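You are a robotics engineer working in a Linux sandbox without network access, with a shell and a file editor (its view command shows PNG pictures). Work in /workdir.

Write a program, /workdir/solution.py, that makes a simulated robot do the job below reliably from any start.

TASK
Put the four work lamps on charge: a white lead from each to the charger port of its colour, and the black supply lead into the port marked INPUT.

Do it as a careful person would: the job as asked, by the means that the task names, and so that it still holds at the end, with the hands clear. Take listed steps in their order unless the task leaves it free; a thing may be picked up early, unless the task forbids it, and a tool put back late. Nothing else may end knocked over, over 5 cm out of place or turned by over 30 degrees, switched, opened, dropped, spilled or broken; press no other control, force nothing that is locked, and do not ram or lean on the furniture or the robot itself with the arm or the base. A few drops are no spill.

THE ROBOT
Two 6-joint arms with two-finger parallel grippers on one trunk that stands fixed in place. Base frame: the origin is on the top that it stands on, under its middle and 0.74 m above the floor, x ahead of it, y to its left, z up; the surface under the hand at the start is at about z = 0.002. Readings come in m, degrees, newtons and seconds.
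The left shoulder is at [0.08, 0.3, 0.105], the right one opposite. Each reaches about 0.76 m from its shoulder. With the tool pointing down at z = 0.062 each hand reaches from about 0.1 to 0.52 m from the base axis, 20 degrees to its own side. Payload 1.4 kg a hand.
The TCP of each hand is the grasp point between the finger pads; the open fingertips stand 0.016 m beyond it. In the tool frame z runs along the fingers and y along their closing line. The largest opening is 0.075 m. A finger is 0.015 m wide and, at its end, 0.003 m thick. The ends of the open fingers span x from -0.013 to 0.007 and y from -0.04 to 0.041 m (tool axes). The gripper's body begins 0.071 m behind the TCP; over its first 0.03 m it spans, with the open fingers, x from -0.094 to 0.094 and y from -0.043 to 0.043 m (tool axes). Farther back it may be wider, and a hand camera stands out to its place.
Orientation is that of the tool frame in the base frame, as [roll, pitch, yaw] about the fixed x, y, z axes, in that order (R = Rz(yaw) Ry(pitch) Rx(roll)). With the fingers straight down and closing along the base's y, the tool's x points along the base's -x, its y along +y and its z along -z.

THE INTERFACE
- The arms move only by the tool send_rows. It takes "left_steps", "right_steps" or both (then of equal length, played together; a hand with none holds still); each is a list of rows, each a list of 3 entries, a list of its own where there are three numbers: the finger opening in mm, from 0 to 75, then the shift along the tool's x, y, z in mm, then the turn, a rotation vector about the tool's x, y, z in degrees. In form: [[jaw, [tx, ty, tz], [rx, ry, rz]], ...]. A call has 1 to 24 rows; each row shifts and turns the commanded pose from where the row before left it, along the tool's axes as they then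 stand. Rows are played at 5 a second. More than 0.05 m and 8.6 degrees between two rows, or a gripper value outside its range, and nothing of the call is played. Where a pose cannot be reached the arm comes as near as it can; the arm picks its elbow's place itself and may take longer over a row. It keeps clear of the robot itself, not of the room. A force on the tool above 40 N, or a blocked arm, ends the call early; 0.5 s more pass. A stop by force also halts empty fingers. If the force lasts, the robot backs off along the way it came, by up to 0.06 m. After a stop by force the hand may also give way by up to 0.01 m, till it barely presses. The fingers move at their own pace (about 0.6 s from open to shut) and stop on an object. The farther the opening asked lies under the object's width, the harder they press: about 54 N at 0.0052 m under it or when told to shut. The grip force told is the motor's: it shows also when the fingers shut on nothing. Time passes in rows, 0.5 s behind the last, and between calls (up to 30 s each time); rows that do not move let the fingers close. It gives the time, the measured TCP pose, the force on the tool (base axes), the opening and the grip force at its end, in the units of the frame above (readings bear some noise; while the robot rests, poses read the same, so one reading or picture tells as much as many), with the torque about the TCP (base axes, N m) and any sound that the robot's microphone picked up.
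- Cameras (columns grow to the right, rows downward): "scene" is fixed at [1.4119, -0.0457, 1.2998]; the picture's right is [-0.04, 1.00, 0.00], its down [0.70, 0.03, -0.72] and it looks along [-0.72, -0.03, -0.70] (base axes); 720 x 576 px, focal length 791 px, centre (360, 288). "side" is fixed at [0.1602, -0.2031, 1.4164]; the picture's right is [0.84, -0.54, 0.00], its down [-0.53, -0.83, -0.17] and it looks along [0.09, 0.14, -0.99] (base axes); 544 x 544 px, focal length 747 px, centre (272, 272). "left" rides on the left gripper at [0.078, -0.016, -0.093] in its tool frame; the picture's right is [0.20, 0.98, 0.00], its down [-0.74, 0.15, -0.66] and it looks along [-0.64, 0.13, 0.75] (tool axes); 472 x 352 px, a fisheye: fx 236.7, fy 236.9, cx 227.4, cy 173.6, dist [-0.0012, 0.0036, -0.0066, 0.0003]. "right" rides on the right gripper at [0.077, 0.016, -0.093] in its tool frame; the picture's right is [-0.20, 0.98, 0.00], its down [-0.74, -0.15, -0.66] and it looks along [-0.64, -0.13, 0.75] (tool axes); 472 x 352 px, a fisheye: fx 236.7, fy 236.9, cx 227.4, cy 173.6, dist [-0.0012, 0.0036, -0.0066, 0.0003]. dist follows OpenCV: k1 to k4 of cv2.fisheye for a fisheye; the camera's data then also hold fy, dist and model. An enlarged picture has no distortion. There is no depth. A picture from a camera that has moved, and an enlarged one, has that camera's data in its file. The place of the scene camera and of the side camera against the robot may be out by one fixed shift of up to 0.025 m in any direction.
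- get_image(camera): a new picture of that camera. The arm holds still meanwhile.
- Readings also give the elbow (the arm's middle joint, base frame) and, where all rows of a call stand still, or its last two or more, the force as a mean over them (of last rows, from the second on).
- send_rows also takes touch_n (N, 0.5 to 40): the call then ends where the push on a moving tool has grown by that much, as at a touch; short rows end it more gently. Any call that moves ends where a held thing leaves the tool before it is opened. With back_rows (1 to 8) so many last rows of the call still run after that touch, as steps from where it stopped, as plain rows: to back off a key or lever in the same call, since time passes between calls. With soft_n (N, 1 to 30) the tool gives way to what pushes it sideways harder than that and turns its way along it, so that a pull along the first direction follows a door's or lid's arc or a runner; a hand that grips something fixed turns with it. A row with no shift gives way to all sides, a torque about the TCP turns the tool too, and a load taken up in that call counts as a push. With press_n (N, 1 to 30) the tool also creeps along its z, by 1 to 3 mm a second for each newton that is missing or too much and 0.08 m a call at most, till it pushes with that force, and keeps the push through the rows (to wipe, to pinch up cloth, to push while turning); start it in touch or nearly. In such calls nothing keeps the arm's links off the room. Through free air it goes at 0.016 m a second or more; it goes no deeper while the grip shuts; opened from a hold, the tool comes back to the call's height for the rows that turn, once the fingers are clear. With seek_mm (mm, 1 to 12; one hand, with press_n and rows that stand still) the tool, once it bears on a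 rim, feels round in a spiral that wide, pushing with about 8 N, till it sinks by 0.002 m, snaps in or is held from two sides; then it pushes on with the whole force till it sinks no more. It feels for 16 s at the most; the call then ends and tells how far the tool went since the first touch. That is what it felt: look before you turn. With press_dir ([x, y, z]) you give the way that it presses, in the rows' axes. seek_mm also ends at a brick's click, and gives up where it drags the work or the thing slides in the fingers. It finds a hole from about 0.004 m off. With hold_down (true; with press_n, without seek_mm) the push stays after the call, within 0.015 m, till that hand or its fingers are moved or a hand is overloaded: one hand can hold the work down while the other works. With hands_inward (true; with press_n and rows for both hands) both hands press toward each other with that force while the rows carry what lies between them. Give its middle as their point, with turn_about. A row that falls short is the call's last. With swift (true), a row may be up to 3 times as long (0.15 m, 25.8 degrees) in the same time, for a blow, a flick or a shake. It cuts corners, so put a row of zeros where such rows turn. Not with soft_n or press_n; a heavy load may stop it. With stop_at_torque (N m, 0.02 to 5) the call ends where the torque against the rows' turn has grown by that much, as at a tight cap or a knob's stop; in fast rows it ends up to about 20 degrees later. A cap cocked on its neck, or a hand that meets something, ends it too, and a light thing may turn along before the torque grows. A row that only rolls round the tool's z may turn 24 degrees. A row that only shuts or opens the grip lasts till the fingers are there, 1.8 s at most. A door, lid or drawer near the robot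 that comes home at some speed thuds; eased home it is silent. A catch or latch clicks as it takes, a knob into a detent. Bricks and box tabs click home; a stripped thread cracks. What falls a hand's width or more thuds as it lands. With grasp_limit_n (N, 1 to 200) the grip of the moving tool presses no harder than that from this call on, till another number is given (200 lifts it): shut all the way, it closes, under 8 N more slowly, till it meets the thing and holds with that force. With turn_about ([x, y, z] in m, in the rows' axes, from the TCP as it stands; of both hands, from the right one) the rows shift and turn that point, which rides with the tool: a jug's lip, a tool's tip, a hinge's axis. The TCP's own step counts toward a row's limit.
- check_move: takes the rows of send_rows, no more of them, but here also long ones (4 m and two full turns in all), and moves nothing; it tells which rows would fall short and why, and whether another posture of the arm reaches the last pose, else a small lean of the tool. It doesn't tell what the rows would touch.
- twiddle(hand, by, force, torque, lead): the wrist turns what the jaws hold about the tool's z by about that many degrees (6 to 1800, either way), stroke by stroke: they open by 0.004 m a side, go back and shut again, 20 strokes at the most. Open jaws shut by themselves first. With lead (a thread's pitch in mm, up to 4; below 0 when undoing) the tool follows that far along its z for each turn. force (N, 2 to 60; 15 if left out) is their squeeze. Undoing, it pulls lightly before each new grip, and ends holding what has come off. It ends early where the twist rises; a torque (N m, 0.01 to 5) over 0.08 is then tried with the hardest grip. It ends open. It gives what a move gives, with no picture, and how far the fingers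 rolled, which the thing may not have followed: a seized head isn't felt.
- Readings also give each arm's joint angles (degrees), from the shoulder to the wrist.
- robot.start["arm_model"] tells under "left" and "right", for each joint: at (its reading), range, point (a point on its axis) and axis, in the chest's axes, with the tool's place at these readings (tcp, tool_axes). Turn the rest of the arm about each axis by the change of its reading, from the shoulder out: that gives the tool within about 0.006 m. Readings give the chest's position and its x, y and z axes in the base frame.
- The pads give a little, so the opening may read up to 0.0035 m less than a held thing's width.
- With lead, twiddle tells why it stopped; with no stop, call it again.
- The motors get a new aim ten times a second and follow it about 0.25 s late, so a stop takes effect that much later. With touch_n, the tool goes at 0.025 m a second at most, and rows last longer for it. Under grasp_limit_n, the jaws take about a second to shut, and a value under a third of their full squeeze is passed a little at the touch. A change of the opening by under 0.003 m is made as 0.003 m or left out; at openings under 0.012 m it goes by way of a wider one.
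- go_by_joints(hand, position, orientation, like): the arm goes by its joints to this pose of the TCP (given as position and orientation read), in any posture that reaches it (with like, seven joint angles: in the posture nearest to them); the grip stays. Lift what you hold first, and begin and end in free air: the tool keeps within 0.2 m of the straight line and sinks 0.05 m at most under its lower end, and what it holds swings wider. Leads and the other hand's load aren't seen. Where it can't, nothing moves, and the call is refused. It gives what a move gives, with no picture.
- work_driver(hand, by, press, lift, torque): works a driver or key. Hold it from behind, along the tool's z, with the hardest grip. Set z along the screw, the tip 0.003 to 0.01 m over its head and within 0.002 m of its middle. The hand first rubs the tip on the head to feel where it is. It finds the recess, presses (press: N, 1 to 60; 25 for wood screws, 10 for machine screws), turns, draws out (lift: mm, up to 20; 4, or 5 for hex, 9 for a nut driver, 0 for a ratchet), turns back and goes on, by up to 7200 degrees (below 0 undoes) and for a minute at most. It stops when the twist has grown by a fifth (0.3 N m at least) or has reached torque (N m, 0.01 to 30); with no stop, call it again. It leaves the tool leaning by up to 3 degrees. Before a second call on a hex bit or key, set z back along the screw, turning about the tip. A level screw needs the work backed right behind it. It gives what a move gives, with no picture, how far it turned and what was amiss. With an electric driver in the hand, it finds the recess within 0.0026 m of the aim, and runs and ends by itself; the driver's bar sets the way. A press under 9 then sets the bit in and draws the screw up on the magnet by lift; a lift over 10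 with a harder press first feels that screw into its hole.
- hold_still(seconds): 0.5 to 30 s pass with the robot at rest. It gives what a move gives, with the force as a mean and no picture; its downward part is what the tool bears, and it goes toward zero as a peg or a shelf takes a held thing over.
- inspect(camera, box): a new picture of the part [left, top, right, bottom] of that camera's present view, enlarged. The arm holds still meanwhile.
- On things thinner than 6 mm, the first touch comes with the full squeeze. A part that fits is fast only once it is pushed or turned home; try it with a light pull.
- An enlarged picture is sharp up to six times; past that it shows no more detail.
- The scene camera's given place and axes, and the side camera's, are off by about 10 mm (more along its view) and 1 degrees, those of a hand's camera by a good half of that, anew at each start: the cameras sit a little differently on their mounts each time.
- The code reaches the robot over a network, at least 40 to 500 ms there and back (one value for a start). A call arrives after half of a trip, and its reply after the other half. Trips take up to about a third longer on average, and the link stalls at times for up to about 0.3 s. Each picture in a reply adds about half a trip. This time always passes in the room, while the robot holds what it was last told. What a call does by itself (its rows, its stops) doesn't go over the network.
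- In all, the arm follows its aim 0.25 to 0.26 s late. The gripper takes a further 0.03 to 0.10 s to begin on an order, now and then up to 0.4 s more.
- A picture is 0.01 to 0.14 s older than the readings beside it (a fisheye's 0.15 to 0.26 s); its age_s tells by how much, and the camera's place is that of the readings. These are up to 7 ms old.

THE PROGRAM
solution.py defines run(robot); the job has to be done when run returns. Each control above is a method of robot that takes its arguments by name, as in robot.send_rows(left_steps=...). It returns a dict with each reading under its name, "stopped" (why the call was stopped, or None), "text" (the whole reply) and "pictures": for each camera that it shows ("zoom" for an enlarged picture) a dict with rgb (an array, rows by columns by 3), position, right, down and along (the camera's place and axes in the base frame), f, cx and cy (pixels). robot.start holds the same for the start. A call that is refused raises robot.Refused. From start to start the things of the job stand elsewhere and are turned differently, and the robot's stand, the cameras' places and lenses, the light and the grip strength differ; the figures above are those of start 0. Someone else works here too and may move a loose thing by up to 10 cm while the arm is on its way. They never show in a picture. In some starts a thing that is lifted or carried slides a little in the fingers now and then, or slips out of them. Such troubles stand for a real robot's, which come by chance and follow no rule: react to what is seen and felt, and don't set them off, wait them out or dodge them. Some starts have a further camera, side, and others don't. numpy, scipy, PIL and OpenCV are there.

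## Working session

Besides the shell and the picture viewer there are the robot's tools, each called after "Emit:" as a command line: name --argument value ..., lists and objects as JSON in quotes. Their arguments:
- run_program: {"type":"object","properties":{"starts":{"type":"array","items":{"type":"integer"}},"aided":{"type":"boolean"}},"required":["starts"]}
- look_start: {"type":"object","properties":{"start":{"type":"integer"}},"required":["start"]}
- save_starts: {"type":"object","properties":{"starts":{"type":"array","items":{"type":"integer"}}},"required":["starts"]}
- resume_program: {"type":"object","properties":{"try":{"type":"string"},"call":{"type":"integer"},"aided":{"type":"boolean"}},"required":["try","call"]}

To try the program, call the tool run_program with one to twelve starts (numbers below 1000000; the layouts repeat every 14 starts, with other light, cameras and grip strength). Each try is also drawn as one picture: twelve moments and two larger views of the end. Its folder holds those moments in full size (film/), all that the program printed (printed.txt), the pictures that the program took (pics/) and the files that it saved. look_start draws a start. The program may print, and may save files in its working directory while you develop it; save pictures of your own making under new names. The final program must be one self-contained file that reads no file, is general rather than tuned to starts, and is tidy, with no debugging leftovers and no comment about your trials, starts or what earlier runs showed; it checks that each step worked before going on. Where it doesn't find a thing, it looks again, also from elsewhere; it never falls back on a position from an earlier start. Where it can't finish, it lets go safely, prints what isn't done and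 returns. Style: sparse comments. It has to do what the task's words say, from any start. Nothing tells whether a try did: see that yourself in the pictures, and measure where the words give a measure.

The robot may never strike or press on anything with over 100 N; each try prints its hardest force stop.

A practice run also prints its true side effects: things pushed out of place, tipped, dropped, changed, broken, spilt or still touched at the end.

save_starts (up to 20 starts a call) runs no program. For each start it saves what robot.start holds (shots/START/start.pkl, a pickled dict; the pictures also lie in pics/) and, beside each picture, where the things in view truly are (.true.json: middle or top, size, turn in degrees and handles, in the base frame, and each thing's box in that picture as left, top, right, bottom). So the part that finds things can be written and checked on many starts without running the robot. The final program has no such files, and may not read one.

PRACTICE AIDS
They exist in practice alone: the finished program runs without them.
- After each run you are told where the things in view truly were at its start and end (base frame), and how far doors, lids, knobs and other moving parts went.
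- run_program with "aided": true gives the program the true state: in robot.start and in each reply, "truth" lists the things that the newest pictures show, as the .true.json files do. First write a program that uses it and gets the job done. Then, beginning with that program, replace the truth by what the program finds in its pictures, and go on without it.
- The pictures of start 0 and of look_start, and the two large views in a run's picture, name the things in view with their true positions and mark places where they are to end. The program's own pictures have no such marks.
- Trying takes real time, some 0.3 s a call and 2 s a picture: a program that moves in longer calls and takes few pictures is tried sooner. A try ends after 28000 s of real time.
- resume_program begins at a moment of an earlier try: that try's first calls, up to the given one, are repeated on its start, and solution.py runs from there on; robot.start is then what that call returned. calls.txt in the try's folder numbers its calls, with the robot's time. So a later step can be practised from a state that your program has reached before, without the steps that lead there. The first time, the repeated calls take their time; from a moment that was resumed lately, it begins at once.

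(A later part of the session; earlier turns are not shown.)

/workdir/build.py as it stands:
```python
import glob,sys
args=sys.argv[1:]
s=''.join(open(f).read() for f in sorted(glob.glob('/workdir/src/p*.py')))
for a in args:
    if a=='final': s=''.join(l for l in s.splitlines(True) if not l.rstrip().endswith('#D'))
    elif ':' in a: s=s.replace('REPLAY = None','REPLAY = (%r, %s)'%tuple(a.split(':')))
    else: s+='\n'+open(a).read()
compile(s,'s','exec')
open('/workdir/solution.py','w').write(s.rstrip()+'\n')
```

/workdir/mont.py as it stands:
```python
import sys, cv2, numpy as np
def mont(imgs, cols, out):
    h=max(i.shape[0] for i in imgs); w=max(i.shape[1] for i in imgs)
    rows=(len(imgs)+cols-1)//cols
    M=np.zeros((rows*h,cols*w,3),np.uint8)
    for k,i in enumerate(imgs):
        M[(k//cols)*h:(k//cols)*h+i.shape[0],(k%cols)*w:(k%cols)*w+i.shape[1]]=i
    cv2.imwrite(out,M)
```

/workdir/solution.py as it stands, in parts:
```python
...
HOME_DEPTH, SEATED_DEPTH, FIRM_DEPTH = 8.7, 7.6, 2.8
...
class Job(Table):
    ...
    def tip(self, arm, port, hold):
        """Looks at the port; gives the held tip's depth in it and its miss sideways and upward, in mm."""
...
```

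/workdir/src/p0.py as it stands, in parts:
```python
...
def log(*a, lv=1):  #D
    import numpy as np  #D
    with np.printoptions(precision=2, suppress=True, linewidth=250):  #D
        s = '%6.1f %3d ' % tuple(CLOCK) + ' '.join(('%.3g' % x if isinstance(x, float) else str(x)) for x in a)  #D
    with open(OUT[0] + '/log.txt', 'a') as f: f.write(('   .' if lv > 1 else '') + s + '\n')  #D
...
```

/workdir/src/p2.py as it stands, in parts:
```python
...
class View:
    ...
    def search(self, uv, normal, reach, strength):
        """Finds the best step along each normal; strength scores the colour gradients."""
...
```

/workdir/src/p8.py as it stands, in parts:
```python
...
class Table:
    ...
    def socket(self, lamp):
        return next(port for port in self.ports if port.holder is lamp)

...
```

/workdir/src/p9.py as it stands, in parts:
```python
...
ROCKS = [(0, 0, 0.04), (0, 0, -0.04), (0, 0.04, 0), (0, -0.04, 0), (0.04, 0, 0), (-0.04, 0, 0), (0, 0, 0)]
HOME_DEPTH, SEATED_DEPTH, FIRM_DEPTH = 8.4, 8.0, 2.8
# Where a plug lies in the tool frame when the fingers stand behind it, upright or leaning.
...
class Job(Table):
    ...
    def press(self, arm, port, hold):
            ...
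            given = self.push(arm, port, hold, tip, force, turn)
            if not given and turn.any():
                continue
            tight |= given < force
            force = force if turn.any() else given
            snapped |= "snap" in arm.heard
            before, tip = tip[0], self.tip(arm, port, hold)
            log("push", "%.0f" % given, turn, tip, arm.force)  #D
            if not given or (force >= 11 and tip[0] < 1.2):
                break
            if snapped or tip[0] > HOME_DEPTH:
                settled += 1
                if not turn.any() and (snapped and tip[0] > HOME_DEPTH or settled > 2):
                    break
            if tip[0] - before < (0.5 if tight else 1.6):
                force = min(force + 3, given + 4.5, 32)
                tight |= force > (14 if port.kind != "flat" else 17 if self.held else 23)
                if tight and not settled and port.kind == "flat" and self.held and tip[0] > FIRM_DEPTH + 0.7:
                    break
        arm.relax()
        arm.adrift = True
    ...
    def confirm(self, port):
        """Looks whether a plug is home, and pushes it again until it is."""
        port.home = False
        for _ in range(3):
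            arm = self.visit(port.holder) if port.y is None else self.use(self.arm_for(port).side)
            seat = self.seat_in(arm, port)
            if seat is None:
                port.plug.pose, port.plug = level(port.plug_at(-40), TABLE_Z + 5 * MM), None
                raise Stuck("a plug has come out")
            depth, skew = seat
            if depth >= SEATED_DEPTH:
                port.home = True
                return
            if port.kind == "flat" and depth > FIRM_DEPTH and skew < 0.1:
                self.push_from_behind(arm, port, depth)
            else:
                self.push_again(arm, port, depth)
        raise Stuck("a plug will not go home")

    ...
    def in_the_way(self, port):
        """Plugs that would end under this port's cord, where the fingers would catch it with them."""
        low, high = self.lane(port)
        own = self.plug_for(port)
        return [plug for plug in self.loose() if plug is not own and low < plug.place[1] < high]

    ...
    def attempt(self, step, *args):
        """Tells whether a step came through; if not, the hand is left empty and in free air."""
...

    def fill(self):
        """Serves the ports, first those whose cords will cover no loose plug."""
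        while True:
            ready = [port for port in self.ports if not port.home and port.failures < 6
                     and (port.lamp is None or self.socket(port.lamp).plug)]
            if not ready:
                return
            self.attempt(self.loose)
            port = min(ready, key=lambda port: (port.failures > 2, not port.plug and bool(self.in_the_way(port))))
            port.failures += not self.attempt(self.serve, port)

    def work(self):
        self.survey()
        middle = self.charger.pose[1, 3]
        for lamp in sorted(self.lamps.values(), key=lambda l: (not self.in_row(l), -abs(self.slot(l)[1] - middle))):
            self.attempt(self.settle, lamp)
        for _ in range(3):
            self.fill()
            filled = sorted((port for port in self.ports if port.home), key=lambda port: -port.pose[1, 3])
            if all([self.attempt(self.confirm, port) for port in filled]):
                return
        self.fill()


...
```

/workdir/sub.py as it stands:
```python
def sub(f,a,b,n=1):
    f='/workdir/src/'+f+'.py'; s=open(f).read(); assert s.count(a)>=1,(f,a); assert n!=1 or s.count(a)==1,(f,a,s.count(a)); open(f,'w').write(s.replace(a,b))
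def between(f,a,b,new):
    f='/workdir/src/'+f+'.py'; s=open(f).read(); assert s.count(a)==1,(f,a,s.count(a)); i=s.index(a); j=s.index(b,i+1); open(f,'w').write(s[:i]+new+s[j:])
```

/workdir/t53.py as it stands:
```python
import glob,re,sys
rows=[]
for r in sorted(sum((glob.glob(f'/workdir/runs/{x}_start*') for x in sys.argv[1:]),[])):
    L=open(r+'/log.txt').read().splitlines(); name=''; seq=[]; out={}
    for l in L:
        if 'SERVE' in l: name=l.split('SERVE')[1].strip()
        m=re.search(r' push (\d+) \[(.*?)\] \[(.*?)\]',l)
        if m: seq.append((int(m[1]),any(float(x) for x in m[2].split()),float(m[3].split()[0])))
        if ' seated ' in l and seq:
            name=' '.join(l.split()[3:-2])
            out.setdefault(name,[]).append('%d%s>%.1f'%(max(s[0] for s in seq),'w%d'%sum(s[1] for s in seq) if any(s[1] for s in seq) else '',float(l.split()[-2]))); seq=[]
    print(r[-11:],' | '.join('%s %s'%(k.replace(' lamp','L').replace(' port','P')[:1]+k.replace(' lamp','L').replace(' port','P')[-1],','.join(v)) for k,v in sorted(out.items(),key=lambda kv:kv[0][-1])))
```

```bash
cd /workdir && grep -h "heard" runs/032_start*/log.txt | awk '{$1="";$2="";print}' | sort | uniq -c; grep -c blind runs/032_start*/log.txt | tr '\n' ' '; echo; for r in runs/032_start*; do echo -n "$r: "; grep -v "^   \." $r/log.txt | grep -B4 " lay " | grep "hold\|lay" | cut -c8-90 | tr '\n' '|'; echo; done; python t53.py 032 | tail -14
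```

```text
      2   heard pop
     92   heard snap
runs/032_start100/log.txt:0 runs/032_start101/log.txt:0 runs/032_start102/log.txt:0 runs/032_start103/log.txt:0 runs/032_start104/log.txt:0 runs/032_start105/log.txt:0 runs/032_start106/log.txt:0 runs/032_start107/log.txt:0 runs/032_start108/log.txt:0 runs/032_start109/log.txt:0 runs/032_start110/log.txt:0 runs/032_start111/log.txt:0 
runs/032_start100: 595 lay [310.   152.08] [310.   152.08] 0|
runs/032_start101: 253 lay [ 310.   -213.78] [ 310.   -213.78] 0|390 lay [ 310.   -313.78] [ 310.   -313.78] 0|527 lay [310.   156.22] [310.   156.22] 0|
runs/032_start102:  88 lay [340.   122.05] [340.   132.05] 0.02|106 lay [360.    72.05] [360.    72.05] 0|259 hold flat [-1.07  9.78  0.17  0.65 -0.33  4.88] 0.662 15|262 lay [ 330.   -307.95] [ 330.   -307.95] 0|493 lay [310.   -67.95] [ 310.   -107.95] 0.08|644 lay [320.    22.05] [320.    22.05] 0|
runs/032_start103: 
runs/032_start104: 440 lay [310.    32.93] [310.    -7.07] 0.08|579 lay [310.   152.93] [310.   152.93] 0|
runs/032_start105: 369 lay [310.  -21.9] [310.  -31.9] 0.02|532 lay [310.  158.1] [310.  158.1] 0|800 hold flat [ 0.47 -2.17 -0.13 -5.94  0.82  1.33] 0.545 14.8|803 lay [ 310.  -191.9] [ 310.  -191.9] 0|
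runs/032_start106: 383 lay [310.    14.97] [320.    24.97] 0.0529|520 lay [310.   144.97] [310.   144.97] 0|
runs/032_start107:  88 lay [310.   227.81] [310.   227.81] 0|104 lay [310.   167.81] [310.   167.81] 0|271 hold flat [ -1.41 -10.41  -0.14   1.31  -0.01  -1.35] 1 15.2|274 lay [ 310.   -162.19] [ 310.   -162.19] 0|449 lay [310.    27.81] [320.    37.81] 0.0344|589 lay [310.   137.81] [310.   137.81] 0|
runs/032_start108: 196 lay [ 310.   -211.44] [ 310.   -211.44] 0|382 lay [ 310.   -321.44] [ 310.   -321.44] 0|504 lay [310.   148.56] [310.   148.56] 0|587 lay [340.    -1.44] [330.   -11.44] 0.0283|
runs/032_start109: 409 lay [340.     4.32] [340.    -5.68] 0.0262|491 lay [ 310.   -315.68] [ 310.   -315.68] 0|626 lay [310.   134.32] [310.   134.32] 0|
runs/032_start110: 565 lay [ 310.   -320.85] [ 310.   -320.85] 0|
runs/032_start111: 391 lay [ 310.   -324.59] [ 310.   -324.59] 0|517 lay [310.   135.41] [310.   135.41] 0|
32_start100 IT 17w1>8.8,29w5>8.5 | yL 17w1>9.4 | rL 14>9.3 | gL 14>9.7 | bL 14>9.9 | yP 17>9.3 | rP 17>4.5,23>9.1,17>4.8,23>9.3 | gP 17>4.3,17>9.1 | bP 20>9.2
32_start101 IT 17w1>8.7 | gL 17w1>9.4 | yL 16w1>9.5 | rL 17w1>9.4 | bL 17w1>9.7 | gP 17>9.3 | yP 17>9.2 | rP 17>9.3 | bP 14>9.0
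32_start102 IT 14>8.7 | yL 16w1>9.5 | rL 14>9.4 | bL 17w1>9.5 | gL 17w1>9.4 | yP 14>9.2 | rP 14>9.4 | gP 17>9.3 | bP 14>9.3
32_start103 IT 17w1>8.7 | yL 14>9.5 | rL 17w1>9.2 | gL 17w2>9.4 | bL 17w1>9.6 | yP 20>9.3 | rP 14>9.1 | gP 20>9.3 | bP 17>9.3
32_start104 IT 14>9.0 | yL 14>9.3 | rL 18w1>9.4 | gL 17w1>9.5 | bL 14>9.7 | yP 17>5.2,20>8.8 | rP 17>9.3 | gP 20>9.3 | bP 17>4.7,17>9.2
32_start105 IT 17w1>9.1 | yL 16w2>9.4 | rL 17w1>9.3 | bL 17w1>9.7 | gL 17w1>9.8 | yP 14>9.5 | rP 17>5.7,20>9.2,17>9.4 | gP 17>4.8,20>8.9 | bP 14>9.3
32_start106 IT 17w1>8.4 | yL 16w2>8.7 | rL 17w1>9.2 | gL 17w1>9.6 | bL 17w1>9.3 | yP 20>9.2 | rP 14>9.3 | gP 23>9.2 | bP 17>9.3
32_start107 IT 17w1>8.5 | yL 10w1>9.7 | rL 14>9.6 | gL 17w1>9.5 | bL 11>9.6 | yP 14>9.3 | rP 14>9.4 | gP 20>9.2 | bP 17>4.4,20>9.2
32_start108 IT 17w1>8.3 | bL 14>9.6 | yL 16w1>9.6 | rL 14>9.7 | gL 17w1>9.6 | yP 17>5.5,20>9.1 | rP 14>9.4 | gP 17>9.2 | bP 17>5.2,29w3>8.9
32_start109 IT 14>8.6 | yL 17w1>9.2 | gL 14>9.6 | rL 17w1>9.5 | bL 14>9.6 | yP 17>4.9,20>8.9 | gP 20>9.3 | rP 20>9.5 | bP 20>9.3
32_start110 IT 17w1>8.6 | yL 16w1>9.2 | gL 14>9.8 | bL 17w1>9.5 | rL 17w1>9.2 | yP 14>9.2 | gP 17>5.1,23>8.9 | bP 17>4.2,20>9.0 | rP 11>9.2
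32_start111 IT 17w1>9.0 | yL 14>9.5 | gL 17w1>9.8 | rL 17w1>9.3 | bL 17w1>9.3 | yP 14>9.3 | gP 17>9.2 | rP 14>9.3 | bP 14>9.3
```

```bash
cd /workdir && ls runs/032_start103/film runs/032_start103/pics | head -30; python - <<'EOF'
import cv2,glob,numpy as np
ims=[]
for r in (103,104,107,110):
    f=sorted(glob.glob('runs/032_start%d/film/*'%r)); print(f[-3:])
EOF
```

```text
runs/032_start103/film:
00_0s.png
01_41s.png
02_69s.png
03_107s.png
04_174s.png
05_218s.png
06_306s.png
07_379s.png
08_522s.png
09_719s.png
10_798s.png
11_924s.png

runs/032_start103/pics:
000_left.json
000_left.png
000_right.json
000_right.png
000_scene.json
000_scene.png
000_side.json
000_side.png
003_zoom.json
003_zoom.png
006_zoom.json
006_zoom.png
011_zoom.json
011_zoom.png
013_zoom.json
['runs/032_start103/film/09_719s.png', 'runs/032_start103/film/10_798s.png', 'runs/032_start103/film/11_924s.png']
['runs/032_start104/film/09_664s.png', 'runs/032_start104/film/10_737s.png', 'runs/032_start104/film/11_828s.png']
['runs/032_start107/film/09_688s.png', 'runs/032_start107/film/10_804s.png', 'runs/032_start107/film/11_914s.png']
['runs/032_start110/film/09_575s.png', 'runs/032_start110/film/10_674s.png', 'runs/032_start110/film/11_747s.png']
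```

```bash
cd /workdir && cat > t74.py <<'EOF'
from dv import *
ims=[]
for run in sys.argv[1:]:
    fs=sorted(glob.glob('runs/%s/film/*'%run)); im=cv2.imread(fs[-1]); h,w=im.shape[:2]; print(im.shape)
    ims.append(cv2.resize(im[int(h*.4):int(h*.85),int(w*.2):int(w*.85)],(780,480),interpolation=cv2.INTER_CUBIC))
mont(ims,2,'v/a.png')
EOF
python t74.py 032_start103 032_start104 032_start107 032_start110
```

```text
(400, 640, 3)
(400, 640, 3)
(400, 640, 3)
(400, 640, 3)
```

View /workdir/v/a.png

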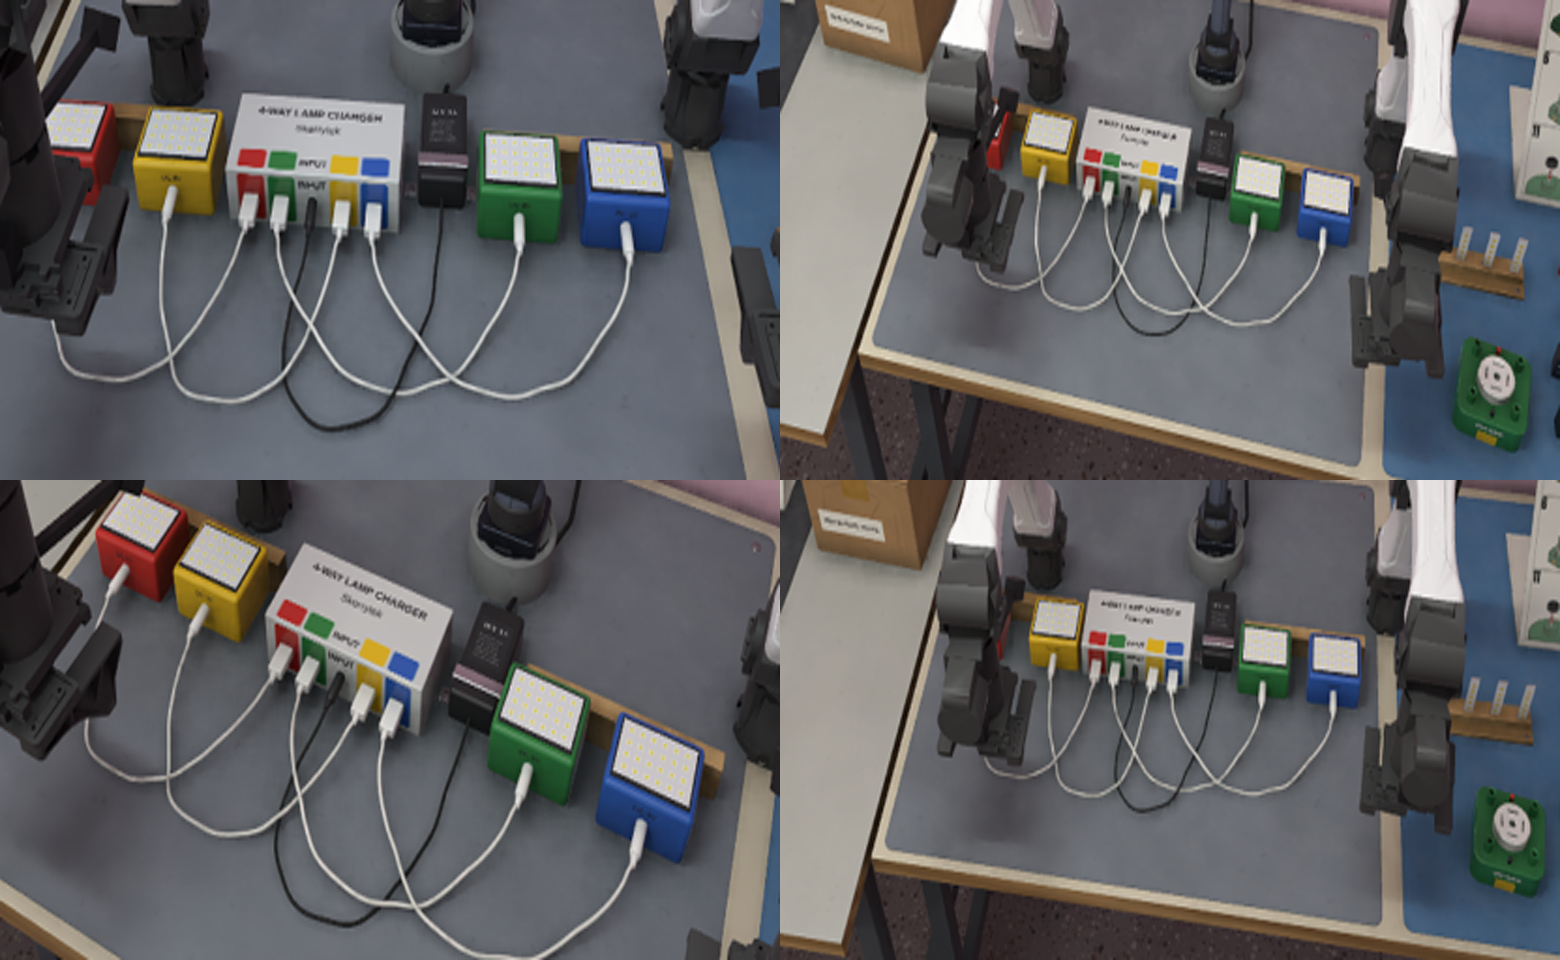

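```bash
cd /workdir && python - <<'EOF'
import re,glob
for f in sorted(glob.glob('runs/032_start*/log.txt')+glob.glob('runs/025_start*/log.txt')):
    L=[l for l in open(f) if not l.startswith('   .')]; out=[]; on=False
    for l in L:
        if 'SERVE' in l: on='INPUT' in l
        if not on: continue
        m=re.search(r'push (\d+) \[(.*?)\] \[\s*(\S+)',l)
        if m: out.append('%s%s>%.1f'%(m[1],'w' if '0.33' in m[2] else '',float(m[3])))
        if 'snap' in l: out.append('SNAP')
    print(f[5:-8],' '.join(out))
EOF
grep -h "seated.*\(lamp\|INPUT\)" runs/0*/log.txt | awk '$(NF-1)<7.3' | head
```

```text
025_start28 5>1.6 8>2.5 11>3.6 14>4.4 SNAP 17w>9.2 17>9.3
025_start29 5>2.1 8>3.2 11>3.9 14>4.7 SNAP 17w>9.4 17>9.4
025_start32 5>1.7 8>2.6 11>3.2 14>3.8 17w>6.4 SNAP 17>8.1 17>8.2 20>9.3
025_start34 5>1.3 8>2.2 11>2.6 14>3.6 SNAP 17w>9.2 17>9.2
025_start36 5>1.7 8>2.7 11>3.6 14>4.3 SNAP 17w>9.2 17>9.3
025_start39 5>2.0 8>3.4 11>4.5 SNAP 14>9.2
025_start40 5>2.6 5>2.6 8>3.6 11>4.5 14>6.6 14>7.0 SNAP 17w>9.2 17>9.2
025_start41 5>1.5 8>2.5 11>3.4 14>3.9 17w>5.5 SNAP 17>8.0 17>8.1 20>9.2
032_start100 5>1.8 8>2.5 11>3.5 14>4.1 SNAP 17w>8.3 17>9.2
032_start101 5>1.9 8>2.7 11>3.8 14>4.4 SNAP 17w>9.5 17>9.4
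032_start102 5>3.0 5>3.1 8>4.0 11>5.2 SNAP 14>9.4
032_start103 5>1.6 8>2.5 11>3.4 14>4.0 SNAP 17w>9.3 17>9.4
032_start104 5>2.8 5>2.9 8>3.9 11>5.2 SNAP 14>9.2
032_start105 5>2.6 8>3.5 11>4.3 14>5.2 17w>7.5 SNAP 17>9.5
032_start106 5>1.5 8>2.3 11>2.9 14>3.9 17w>5.6 SNAP 17>9.2
032_start107 5>1.3 8>2.2 11>2.7 14>3.9 SNAP 17w>9.2 17>9.4
032_start108 5>1.6 8>2.7 11>3.5 14>4.3 SNAP 17w>9.2 17>9.3
032_start109 5>2.3 5>2.6 8>3.8 11>5.2 SNAP 14>9.2
032_start110 5>2.0 8>2.7 11>3.6 14>4.3 SNAP 17w>9.2 17>9.3
032_start111 5>1.6 8>2.6 11>3.5 14>4.2 17w>5.4 SNAP 17>8.1 17>9.3
```

```bash
cd /workdir && cp -r src old/src_c9a && python - <<'EOF'
from sub import *
sub('p9','HOME_DEPTH, SEATED_DEPTH, FIRM_DEPTH = 8.4, 8.0, 2.8','HOME_DEPTH, SEATED_DEPTH, RESTING_DEPTH, FIRM_DEPTH = 8.4, 8.0, 3.6, 2.8')
sub('p9','''            if not given or (force >= 11 and tip[0] < 1.2):
                break
''','''            if not given or (force >= 11 and tip[0] < 1.2):
                break
            if self.waits(port) and (force >= 14 or tip[0] > RESTING_DEPTH):
                break
''')
sub('p9','''            if depth >= SEATED_DEPTH:
                port.home = True
                return
''','''            port.home = depth >= SEATED_DEPTH
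            if port.home or self.waits(port):
                return
''')
between('p9','    def fill(self):','    def work','''    def open_ports(self):
        return [port for port in self.ports if not port.home and port.failures < 6
                and (port.lamp is None or self.socket(port.lamp).plug)]

    def waits(self, port):
        """The supply is connected last. Till then its plug rests in the port's mouth, where no cord can bury it."""
        return port.kind == "black" and any(other is not port for other in self.open_ports())

    def fill(self):
        """Serves the ports, first those whose cords will cover no loose plug."""
        while self.open_ports():
            self.attempt(self.loose)
            port = min((port for port in self.open_ports() if not (port.plug and self.waits(port))),
                       key=lambda port: (port.failures > 2, not port.plug and bool(self.in_the_way(port))))
            port.failures += not self.attempt(self.serve, port)

''')
EOF
python build.py
```

```text
(no output)
```

Emit:
run_program --starts '[112,113,114,115,116,117,118,119,120,121,122,123]'

```text
start 112: the program ran to its end; ended at 877 s after 754 calls; force stops 0; side effects: none; picture: runs/033_start112/film.png
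truly, at the start (base frame, m): white lead middle [0.456, -0.433, 0.003]; white flat plug middle [0.363, -0.376, 0.007], turned 73.0 degrees; white round plug middle [0.347, -0.427, 0.007], turned 73.0 degrees; white lead middle [0.434, -0.193, 0.004]; white flat plug middle [0.33, -0.228, 0.007], turned 123.0 degrees; white round plug middle [0.359, -0.274, 0.007], turned 123.0 degrees; white lead middle [0.42, 0.056, 0.004]; white flat plug middle [0.313, 0.078, 0.007], turned 64.0 degrees; white round plug middle [0.336, 0.127, 0.007], turned 64.0 degrees; white lead middle [0.491, 0.221, 0.002]; white flat plug middle [0.387, 0.188, 0.007], turned 93.0 degrees; white round plug middle [0.384, 0.242, 0.007], turned 93.0 degrees; black supply lead middle [0.353, -0.018, 0.004]; black round plug middle [0.308, -0.081, 0.007], turned 92.0 degrees; lantern deck middle [0.382, 0.468, 0.028], turned 82.0 degrees; yellow work lamp middle [0.205, -0.259, 0.028], turned 95.0 degrees
truly, at the end (base frame, m): white lead middle [0.331, -0.281, 0.014]; white flat plug middle [0.234, -0.179, 0.028], turned 90.0 degrees; white round plug middle [0.233, -0.38, 0.028], turned 90.0 degrees; white lead middle [0.334, -0.173, 0.013]; white flat plug middle [0.234, -0.083, 0.028], turned 90.0 degrees; white round plug middle [0.233, -0.259, 0.028], turned 90.0 degrees; white lead middle [0.325, -0.028, 0.015]; white flat plug middle [0.234, -0.147, 0.028], turned 90.0 degrees; white round plug middle [0.233, 0.089, 0.028], turned 90.0 degrees; white lead middle [0.32, 0.077, 0.014]; white flat plug middle [0.234, -0.051, 0.028], turned 90.0 degrees; white round plug middle [0.233, 0.204, 0.028], turned 90.0 degrees; black supply lead middle [0.321, -0.048, 0.008]; black round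 plug middle [0.233, -0.115, 0.028], turned 91.0 degrees; lantern deck middle [0.382, 0.468, 0.028], turned 82.0 degrees; led board middle [0.211, 0.382, 0.043], turned 90.0 degrees

start 113: the program ran to its end; ended at 883 s after 760 calls; force stops 0; side effects: none; picture: runs/033_start113/film.png
truly, at the start (base frame, m): white lead middle [0.456, -0.355, 0.004]; white flat plug middle [0.348, -0.374, 0.007], turned 115.0 degrees; white round plug middle [0.37, -0.423, 0.007], turned 115.0 degrees; white lead middle [0.411, -0.257, 0.004]; white flat plug middle [0.303, -0.268, 0.007], turned 110.0 degrees; white round plug middle [0.321, -0.319, 0.007], turned 110.0 degrees; white lead middle [0.502, 0.06, 0.001]; white flat plug middle [0.395, 0.037, 0.007], turned 88.0 degrees; white round plug middle [0.397, 0.091, 0.007], turned 88.0 degrees; white lead middle [0.395, 0.246, 0.004]; white flat plug middle [0.3, 0.193, 0.007], turned 105.0 degrees; white round plug middle [0.286, 0.245, 0.007], turned 105.0 degrees; black supply lead middle [0.353, -0.036, 0.004]; black round plug middle [0.321, -0.144, 0.007], turned 91.0 degrees; lantern deck middle [0.382, 0.468, 0.028], turned 82.0 degrees; yellow work lamp middle [0.208, -0.271, 0.028], turned 95.0 degrees
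truly, at the end (base frame, m): white lead middle [0.33, -0.285, 0.014]; white flat plug middle [0.234, -0.179, 0.028], turned 90.0 degrees; white round plug middle [0.233, -0.388, 0.028], turned 90.0 degrees; white lead middle [0.333, -0.178, 0.014]; white flat plug middle [0.234, -0.083, 0.028], turned 90.0 degrees; white round plug middle [0.233, -0.271, 0.028], turned 90.0 degrees; white lead middle [0.325, -0.028, 0.014]; white flat plug middle [0.234, -0.147, 0.028], turned 91.0 degrees; white round plug middle [0.233, 0.091, 0.028], turned 89.0 degrees; white lead middle [0.323, 0.072, 0.014]; white flat plug middle [0.234, -0.051, 0.028], turned 90.0 degrees; white round plug middle [0.233, 0.194, 0.028], turned 90.0 degrees; black supply lead middle [0.322, -0.035, 0.007]; black round plug middle [0.233, -0.115, 0.028], turned 91.0 degrees; lantern deck middle [0.382, 0.468, 0.028], turned 82.0 degrees; led board middle [0.211, 0.382, 0.043], turned 90.0 degrees

start 114: the program ran to its end; ended at 1096 s after 689 calls; force stops 0; side effects: none; picture: runs/033_start114/film.png
truly, at the start (base frame, m): white lead middle [0.391, -0.332, 0.004]; white flat plug middle [0.283, -0.324, 0.007], turned 100.0 degrees; white round plug middle [0.292, -0.377, 0.007], turned 100.0 degrees; white lead middle [0.434, -0.149, 0.004]; white flat plug middle [0.326, -0.164, 0.007], turned 112.0 degrees; white round plug middle [0.346, -0.214, 0.007], turned 112.0 degrees; white lead middle [0.455, 0.071, 0.004]; white flat plug middle [0.351, 0.04, 0.007], turned 92.0 degrees; white round plug middle [0.348, 0.094, 0.007], turned 92.0 degrees; white lead middle [0.382, 0.21, 0.004]; white flat plug middle [0.273, 0.203, 0.007], turned 79.0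 degrees; white round plug middle [0.283, 0.256, 0.007], turned 79.0 degrees; black supply lead middle [0.348, -0.025, 0.004]; black round plug middle [0.295, -0.095, 0.007], turned 96.0 degrees; lantern deck middle [0.382, 0.468, 0.028], turned 82.0 degrees; led board middle [0.211, 0.382, 0.043], turned 90.0 degrees
truly, at the end (base frame, m): white lead middle [0.332, -0.279, 0.014]; white flat plug middle [0.234, -0.179, 0.028], turned 90.0 degrees; white round plug middle [0.233, -0.376, 0.028], turned 90.0 degrees; white lead middle [0.335, -0.169, 0.013]; white flat plug middle [0.234, -0.083, 0.028], turned 90.0 degrees; white round plug middle [0.233, -0.249, 0.028], turned 90.0 degrees; white lead middle [0.322, -0.022, 0.015]; white flat plug middle [0.234, -0.147, 0.027], turned 90.0 degrees; white round plug middle [0.233, 0.102, 0.027], turned 90.0 degrees; white lead middle [0.32, 0.078, 0.014]; white flat plug middle [0.234, -0.051, 0.028], turned 90.0 degrees; white round plug middle [0.233, 0.205, 0.028], turned 90.0 degrees; black supply lead middle [0.321, -0.046, 0.008]; black round plug middle [0.233, -0.115, 0.028], turned 91.0 degrees; lantern deck middle [0.382, 0.468, 0.028], turned 82.0 degrees; led board middle [0.211, 0.382, 0.043], turned 90.0 degrees

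start 115: the program ran to its end; ended at 862 s after 696 calls; force stops 0; side effects: none; picture: runs/033_start115/film.png
truly, at the start (base frame, m): white lead middle [0.425, -0.378, 0.004]; white flat plug middle [0.316, -0.371, 0.007], turned 101.0 degrees; white round plug middle [0.326, -0.424, 0.007], turned 101.0 degrees; white lead middle [0.408, -0.273, 0.004]; white flat plug middle [0.3, -0.26, 0.007], turned 97.0 degrees; white round plug middle [0.306, -0.313, 0.007], turned 97.0 degrees; white lead middle [0.43, 0.058, 0.004]; white flat plug middle [0.321, 0.054, 0.007], turned 78.0 degrees; white round plug middle [0.332, 0.107, 0.007], turned 78.0 degrees; white lead middle [0.41, 0.198, 0.004]; white flat plug middle [0.3, 0.196, 0.007], turned 77.0 degrees; white round plug middle [0.313, 0.248, 0.007], turned 77.0 degrees; black supply lead middle [0.358, -0.017, 0.004]; black round plug middle [0.326, -0.086, 0.007], turned 91.0 degrees; lantern deck middle [0.382, 0.468, 0.028], turned 82.0 degrees; led board middle [0.211, 0.382, 0.043], turned 90.0 degrees
truly, at the end (base frame, m): white lead middle [0.332, -0.278, 0.014]; white flat plug middle [0.234, -0.179, 0.028], turned 90.0 degrees; white round plug middle [0.233, -0.375, 0.027], turned 91.0 degrees; white lead middle [0.333, -0.177, 0.014]; white flat plug middle [0.234, -0.083, 0.028], turned 90.0 degrees; white round plug middle [0.233, -0.269, 0.028], turned 91.0 degrees; white lead middle [0.322, -0.02, 0.014]; white flat plug middle [0.234, -0.147, 0.028], turned 91.0 degrees; white round plug middle [0.233, 0.104, 0.028], turned 89.0 degrees; white lead middle [0.317, 0.084, 0.014]; white flat plug middle [0.234, -0.051, 0.027], turned 90.0 degrees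; white round plug middle [0.233, 0.218, 0.028], turned 90.0 degrees; black supply lead middle [0.321, -0.045, 0.007]; black round plug middle [0.233, -0.114, 0.027], turned 92.0 degrees; lantern deck middle [0.382, 0.468, 0.028], turned 82.0 degrees; led board middle [0.211, 0.382, 0.043], turned 90.0 degrees

start 116: the program ran to its end; ended at 1279 s after 831 calls; force stops 0; side effects: none; picture: runs/033_start116/film.png
truly, at the start (base frame, m): white lead middle [0.417, -0.486, 0.004]; white flat plug middle [0.33, -0.431, 0.007], turned 66.0 degrees; white round plug middle [0.304, -0.475, 0.007], turned 73.0 degrees; white lead middle [0.405, -0.38, 0.004]; white flat plug middle [0.326, -0.307, 0.007], turned 59.0 degrees; white round plug middle [0.299, -0.353, 0.007], turned 62.0 degrees; white lead middle [0.419, 0.008, 0.004]; white flat plug middle [0.315, -0.024, 0.007], turned 93.0 degrees; white round plug middle [0.312, 0.03, 0.007], turned 93.0 degrees; white lead middle [0.331, 0.128, 0.004]; white flat plug middle [0.241, 0.066, 0.007], turned 110.0 degrees; white round plug middle [0.222, 0.117, 0.007], turned 110.0 degrees; black supply lead middle [0.348, -0.124, 0.004]; black round plug middle [0.297, -0.184, 0.007], turned 86.0 degrees; lantern deck middle [0.382, 0.368, 0.028], turned 82.0 degrees; led board middle [0.211, 0.282, 0.043], turned 90.0 degrees
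truly, at the end (base frame, m): white lead middle [0.331, -0.38, 0.014]; white flat plug middle [0.234, -0.279, 0.028], turned 90.0 degrees; white round plug middle [0.233, -0.48, 0.028], turned 90.0 degrees; white lead middle [0.333, -0.279, 0.014]; white flat plug middle [0.234, -0.183, 0.028], turned 90.0 degrees; white round plug middle [0.233, -0.371, 0.028], turned 91.0 degrees; white lead middle [0.408, -0.023, 0.004]; white flat plug middle [0.306, -0.112, 0.007], turned 116.0 degrees; white round plug middle [0.307, 0.023, 0.007], turned 93.0 degrees; white lead middle [0.417, 0.143, 0.004]; white flat plug middle [0.344, 0.074, 0.007], turned 115.0 degrees; white round plug middle [0.309, 0.122, 0.007], turned 95.0 degrees; black supply lead middle [0.322, -0.145, 0.008]; black round plug middle [0.234, -0.215, 0.028], turned 91.0 degrees; lantern deck middle [0.382, 0.368, 0.028], turned 82.0 degrees; battery middle [0.392, 0.495, 0.02], turned 96.0 degrees
Not plugged in: green lamp, green port, blue lamp, blue port (last trouble: it is not to be seen where it stood)

start 117: the program ran to its end; ended at 849 s after 736 calls; force stops 0; side effects: none; picture: runs/033_start117/film.png
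truly, at the start (base frame, m): white lead middle [0.467, -0.339, 0.004]; white flat plug middle [0.357, -0.343, 0.007], turned 107.0 degrees; white round plug middle [0.373, -0.395, 0.007], turned 107.0 degrees; white lead middle [0.491, -0.224, 0.002]; white flat plug middle [0.399, -0.165, 0.007], turned 72.0 degrees; white round plug middle [0.382, -0.216, 0.007], turned 72.0 degrees; white lead middle [0.402, 0.011, 0.004]; white flat plug middle [0.297, -0.021, 0.007], turned 93.0 degrees; white round plug middle [0.294, 0.033, 0.007], turned 93.0 degrees; white lead middle [0.425, 0.171, 0.004]; white flat plug middle [0.318, 0.146, 0.007], turned 89.0 degrees; white round plug middle [0.319, 0.2, 0.007], turned 89.0 degrees; black supply lead middle [0.347, -0.023, 0.005]; black round plug middle [0.294, -0.085, 0.007], turned 85.0 degrees; lantern deck middle [0.382, 0.468, 0.028], turned 82.0 degrees; yellow work lamp middle [0.207, -0.263, 0.028], turned 84.0 degrees
truly, at the end (base frame, m): white lead middle [0.33, -0.281, 0.015]; white flat plug middle [0.234, -0.179, 0.029], turned 91.0 degrees; white round plug middle [0.233, -0.385, 0.028], turned 90.0 degrees; white lead middle [0.334, -0.175, 0.013]; white flat plug middle [0.234, -0.083, 0.028], turned 90.0 degrees; white round plug middle [0.233, -0.263, 0.028], turned 90.0 degrees; white lead middle [0.323, -0.023, 0.014]; white flat plug middle [0.234, -0.147, 0.028], turned 90.0 degrees; white round plug middle [0.233, 0.097, 0.027], turned 90.0 degrees; white lead middle [0.322, 0.075, 0.013]; white flat plug middle [0.234, -0.051, 0.028], turned 91.0 degrees; white round plug middle [0.233, 0.201, 0.028], turned 89.0 degrees; black supply lead middle [0.321, -0.05, 0.008]; black round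 plug middle [0.233, -0.115, 0.028], turned 90.0 degrees; lantern deck middle [0.382, 0.468, 0.028], turned 82.0 degrees; led board middle [0.211, 0.382, 0.043], turned 90.0 degrees

start 118: the program ran to its end; ended at 1210 s after 727 calls; force stops 0; side effects: none; picture: runs/033_start118/film.png
truly, at the start (base frame, m): white lead middle [0.465, -0.351, 0.004]; white flat plug middle [0.356, -0.327, 0.007], turned 97.0 degrees; white round plug middle [0.362, -0.381, 0.007], turned 95.0 degrees; white lead middle [0.449, -0.243, 0.004]; white flat plug middle [0.362, -0.182, 0.007], turned 69.0 degrees; white round plug middle [0.338, -0.23, 0.007], turned 74.0 degrees; white lead middle [0.395, 0.051, 0.004]; white flat plug middle [0.289, 0.076, 0.007], turned 62.0 degrees; white round plug middle [0.313, 0.124, 0.007], turned 62.0 degrees; white lead middle [0.48, 0.187, 0.003]; white flat plug middle [0.372, 0.201, 0.007], turned 68.0 degrees; white round plug middle [0.392, 0.251, 0.007], turned 68.0 degrees; black supply lead middle [0.352, -0.035, 0.004]; black round plug middle [0.314, -0.138, 0.007], turned 98.0 degrees; lantern deck middle [0.382, 0.468, 0.028], turned 82.0 degrees; yellow work lamp middle [0.216, -0.259, 0.028], turned 92.0 degrees
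truly, at the end (base frame, m): white lead middle [0.331, -0.28, 0.014]; white flat plug middle [0.234, -0.179, 0.028], turned 90.0 degrees; white round plug middle [0.233, -0.378, 0.028], turned 90.0 degrees; white lead middle [0.334, -0.173, 0.013]; white flat plug middle [0.234, -0.083, 0.028], turned 90.0 degrees; white round plug middle [0.233, -0.26, 0.028], turned 90.0 degrees; white lead middle [0.324, -0.025, 0.015]; white flat plug middle [0.234, -0.147, 0.028], turned 90.0 degrees; white round plug middle [0.233, 0.096, 0.027], turned 90.0 degrees; white lead middle [0.321, 0.077, 0.014]; white flat plug middle [0.234, -0.051, 0.028], turned 90.0 degrees; white round plug middle [0.233, 0.204, 0.028], turned 90.0 degrees; black supply lead middle [0.321, -0.039, 0.008]; black round plug middle [0.233, -0.115, 0.028], turned 90.0 degrees; lantern deck middle [0.382, 0.468, 0.028], turned 82.0 degrees; led board middle [0.211, 0.382, 0.043], turned 90.0 degrees

start 119: the program ran to its end; ended at 864 s after 724 calls; force stops 0; side effects: none; picture: runs/033_start119/film.png
truly, at the start (base frame, m): white lead middle [0.447, -0.338, 0.004]; white flat plug middle [0.338, -0.347, 0.007], turned 105.0 degrees; white round plug middle [0.355, -0.397, 0.007], turned 110.0 degrees; white lead middle [0.494, -0.235, 0.002]; white flat plug middle [0.379, -0.206, 0.007], turned 80.0 degrees; white round plug middle [0.397, -0.263, 0.007], turned 91.0 degrees; white lead middle [0.378, -0.043, 0.004]; white flat plug middle [0.269, -0.057, 0.007], turned 83.0 degrees; white round plug middle [0.275, -0.004, 0.007], turned 83.0 degrees; white lead middle [0.397, 0.106, 0.004]; white flat plug middle [0.289, 0.089, 0.007], turned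 85.0 degrees; white round plug middle [0.294, 0.143, 0.007], turned 85.0 degrees; black supply lead middle [0.35, -0.038, 0.006]; black round plug middle [0.309, -0.139, 0.007], turned 90.0 degrees; lantern deck middle [0.382, 0.468, 0.028], turned 82.0 degrees; yellow work lamp middle [0.186, -0.257, 0.028], turned 88.0 degrees
truly, at the end (base frame, m): white lead middle [0.329, -0.286, 0.014]; white flat plug middle [0.234, -0.179, 0.028], turned 90.0 degrees; white round plug middle [0.233, -0.392, 0.028], turned 91.0 degrees; white lead middle [0.334, -0.172, 0.012]; white flat plug middle [0.234, -0.083, 0.028], turned 90.0 degrees; white round plug middle [0.234, -0.257, 0.028], turned 90.0 degrees; white lead middle [0.323, -0.026, 0.014]; white flat plug middle [0.234, -0.147, 0.028], turned 90.0 degrees; white round plug middle [0.233, 0.098, 0.028], turned 90.0 degrees; white lead middle [0.322, 0.075, 0.014]; white flat plug middle [0.234, -0.051, 0.028], turned 90.0 degrees; white round plug middle [0.233, 0.199, 0.028], turned 90.0 degrees; black supply lead middle [0.319, -0.024, 0.008]; black round plug middle [0.233, -0.115, 0.028], turned 90.0 degrees; lantern deck middle [0.382, 0.468, 0.028], turned 82.0 degrees; yellow work lamp middle [0.185, -0.257, 0.028], turned 90.0 degrees

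start 120: the program ran to its end; ended at 846 s after 766 calls; force stops 0; side effects: none; picture: runs/033_start120/film.png
truly, at the start (base frame, m): white lead middle [0.455, -0.302, 0.004]; white flat plug middle [0.348, -0.324, 0.007], turned 116.0 degrees; white round plug middle [0.372, -0.373, 0.007], turned 116.0 degrees; white lead middle [0.388, -0.166, 0.004]; white flat plug middle [0.279, -0.167, 0.007], turned 105.0 degrees; white round plug middle [0.292, -0.22, 0.007], turned 105.0 degrees; white lead middle [0.432, 0.063, 0.004]; white flat plug middle [0.327, 0.092, 0.007], turned 61.0 degrees; white round plug middle [0.353, 0.139, 0.007], turned 61.0 degrees; white lead middle [0.391, 0.208, 0.004]; white flat plug middle [0.286, 0.178, 0.007], turned 91.0 degrees; white round plug middle [0.285, 0.232, 0.007], turned 91.0 degrees; black supply lead middle [0.348, -0.029, 0.004]; black round plug middle [0.298, -0.103, 0.007], turned 83.0 degrees; lantern deck middle [0.382, 0.468, 0.028], turned 82.0 degrees; led board middle [0.211, 0.382, 0.043], turned 90.0 degrees
truly, at the end (base frame, m): white lead middle [0.33, -0.285, 0.014]; white flat plug middle [0.234, -0.179, 0.028], turned 90.0 degrees; white round plug middle [0.233, -0.387, 0.028], turned 90.0 degrees; white lead middle [0.334, -0.174, 0.013]; white flat plug middle [0.234, -0.083, 0.028], turned 89.0 degrees; white round plug middle [0.233, -0.263, 0.028], turned 90.0 degrees; white lead middle [0.326, -0.029, 0.015]; white flat plug middle [0.234, -0.147, 0.028], turned 90.0 degrees; white round plug middle [0.234, 0.088, 0.028], turned 90.0 degrees; white lead middle [0.32, 0.079, 0.014]; white flat plug middle [0.234, -0.051, 0.028], turned 91.0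 degrees; white round plug middle [0.233, 0.209, 0.028], turned 89.0 degrees; black supply lead middle [0.322, -0.04, 0.008]; black round plug middle [0.233, -0.115, 0.028], turned 91.0 degrees; lantern deck middle [0.382, 0.468, 0.028], turned 82.0 degrees; led board middle [0.211, 0.382, 0.043], turned 90.0 degrees

start 121: the program ran to its end; ended at 1080 s after 894 calls; force stops 0; side effects: none; picture: runs/033_start121/film.png
truly, at the start (base frame, m): white lead middle [0.425, -0.318, 0.004]; white flat plug middle [0.316, -0.332, 0.007], turned 112.0 degrees; white round plug middle [0.336, -0.382, 0.007], turned 112.0 degrees; white lead middle [0.351, -0.189, 0.004]; white flat plug middle [0.245, -0.164, 0.007], turned 91.0 degrees; white round plug middle [0.245, -0.218, 0.007], turned 91.0 degrees; white lead middle [0.423, 0.091, 0.004]; white flat plug middle [0.314, 0.077, 0.007], turned 83.0 degrees; white round plug middle [0.321, 0.131, 0.007], turned 83.0 degrees; white lead middle [0.296, 0.186, 0.004]; white flat plug middle [0.187, 0.179, 0.007], turned 79.0 degrees; white round plug middle [0.197, 0.232, 0.007], turned 79.0 degrees; black supply lead middle [0.36, -0.025, 0.004]; black round plug middle [0.334, -0.106, 0.007], turned 87.0 degrees; lantern deck middle [0.382, 0.468, 0.028], turned 82.0 degrees; led board middle [0.211, 0.382, 0.043], turned 90.0 degrees
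truly, at the end (base frame, m): white lead middle [0.33, -0.282, 0.014]; white flat plug middle [0.234, -0.179, 0.028], turned 91.0 degrees; white round plug middle [0.233, -0.388, 0.028], turned 91.0 degrees; white lead middle [0.332, -0.184, 0.013]; white flat plug middle [0.234, -0.083, 0.028], turned 90.0 degrees; white round plug middle [0.234, -0.282, 0.028], turned 91.0 degrees; white lead middle [0.326, -0.03, 0.015]; white flat plug middle [0.234, -0.147, 0.028], turned 90.0 degrees; white round plug middle [0.233, 0.087, 0.027], turned 90.0 degrees; white lead middle [0.322, 0.074, 0.014]; white flat plug middle [0.234, -0.051, 0.028], turned 92.0 degrees; white round plug middle [0.233, 0.199, 0.028], turned 89.0 degrees; black supply lead middle [0.321, -0.043, 0.008]; black round plug middle [0.233, -0.115, 0.028], turned 90.0 degrees; lantern deck middle [0.382, 0.468, 0.028], turned 82.0 degrees; led board middle [0.211, 0.382, 0.043], turned 90.0 degrees

start 122: the program ran to its end; ended at 1161 s after 795 calls; force stops 0; side effects: none; picture: runs/033_start122/film.png
truly, at the start (base frame, m): white lead middle [0.426, -0.427, 0.004]; white flat plug middle [0.353, -0.346, 0.007], turned 56.0 degrees; white round plug middle [0.323, -0.39, 0.007], turned 56.0 degrees; white lead middle [0.426, -0.218, 0.004]; white flat plug middle [0.321, -0.247, 0.007], turned 120.0 degrees; white round plug middle [0.347, -0.294, 0.007], turned 120.0 degrees; white lead middle [0.501, 0.108, 0.0]; white flat plug middle [0.418, 0.038, 0.007], turned 116.0 degrees; white round plug middle [0.395, 0.086, 0.007], turned 116.0 degrees; white lead middle [0.421, 0.134, 0.006]; white flat plug middle [0.315, 0.093, 0.007], turned 82.0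 degrees; white round plug middle [0.322, 0.147, 0.007], turned 82.0 degrees; black supply lead middle [0.348, -0.047, 0.004]; black round plug middle [0.308, -0.154, 0.007], turned 82.0 degrees; lantern deck middle [0.382, 0.468, 0.028], turned 82.0 degrees; yellow work lamp middle [0.212, -0.267, 0.028], turned 88.0 degrees
truly, at the end (base frame, m): white lead middle [0.331, -0.279, 0.014]; white flat plug middle [0.234, -0.179, 0.028], turned 90.0 degrees; white round plug middle [0.233, -0.379, 0.028], turned 91.0 degrees; white lead middle [0.333, -0.178, 0.013]; white flat plug middle [0.234, -0.083, 0.028], turned 90.0 degrees; white round plug middle [0.233, -0.267, 0.028], turned 90.0 degrees; white lead middle [0.325, -0.028, 0.015]; white flat plug middle [0.234, -0.147, 0.028], turned 90.0 degrees; white round plug middle [0.233, 0.088, 0.027], turned 90.0 degrees; white lead middle [0.322, 0.079, 0.015]; white flat plug middle [0.234, -0.051, 0.028], turned 90.0 degrees; white round plug middle [0.233, 0.197, 0.028], turned 90.0 degrees; black supply lead middle [0.322, -0.037, 0.007]; black round plug middle [0.233, -0.115, 0.028], turned 90.0 degrees; lantern deck middle [0.382, 0.468, 0.028], turned 82.0 degrees; led board middle [0.211, 0.382, 0.043], turned 90.0 degrees

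start 123: the program ran to its end; ended at 956 s after 796 calls; force stops 0; side effects: none; picture: runs/033_start123/film.png
truly, at the start (base frame, m): white lead middle [0.433, -0.331, 0.004]; white flat plug middle [0.324, -0.346, 0.007], turned 112.0 degrees; white round plug middle [0.344, -0.396, 0.007], turned 112.0 degrees; white lead middle [0.409, -0.21, 0.004]; white flat plug middle [0.303, -0.182, 0.007], turned 89.0 degrees; white round plug middle [0.302, -0.236, 0.007], turned 89.0 degrees; white lead middle [0.485, 0.078, 0.003]; white flat plug middle [0.379, 0.05, 0.007], turned 91.0 degrees; white round plug middle [0.378, 0.104, 0.007], turned 91.0 degrees; white lead middle [0.393, 0.275, 0.004]; white flat plug middle [0.316, 0.197, 0.007], turned 121.0 degrees; white round plug middle [0.288, 0.243, 0.007], turned 121.0 degrees; black supply lead middle [0.34, -0.041, 0.004]; black round plug middle [0.281, -0.133, 0.007], turned 83.0 degrees; lantern deck middle [0.382, 0.468, 0.028], turned 82.0 degrees; led board middle [0.211, 0.382, 0.043], turned 90.0 degrees
truly, at the end (base frame, m): white lead middle [0.332, -0.276, 0.014]; white flat plug middle [0.234, -0.179, 0.028], turned 91.0 degrees; white round plug middle [0.233, -0.375, 0.028], turned 91.0 degrees; white lead middle [0.334, -0.171, 0.013]; white flat plug middle [0.234, -0.083, 0.028], turned 90.0 degrees; white round plug middle [0.233, -0.256, 0.028], turned 91.0 degrees; white lead middle [0.322, -0.022, 0.016]; white flat plug middle [0.234, -0.147, 0.028], turned 90.0 degrees; white round plug middle [0.233, 0.101, 0.028], turned 90.0 degrees; white lead middle [0.322, 0.075, 0.014]; white flat plug middle [0.234, -0.051, 0.028], turned 90.0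 degrees; white round plug middle [0.233, 0.2, 0.028], turned 90.0 degrees; black supply lead middle [0.322, -0.036, 0.007]; black round plug middle [0.233, -0.115, 0.027], turned 91.0 degrees; lantern deck middle [0.382, 0.468, 0.028], turned 82.0 degrees; led board middle [0.211, 0.382, 0.043], turned 90.0 degrees
```

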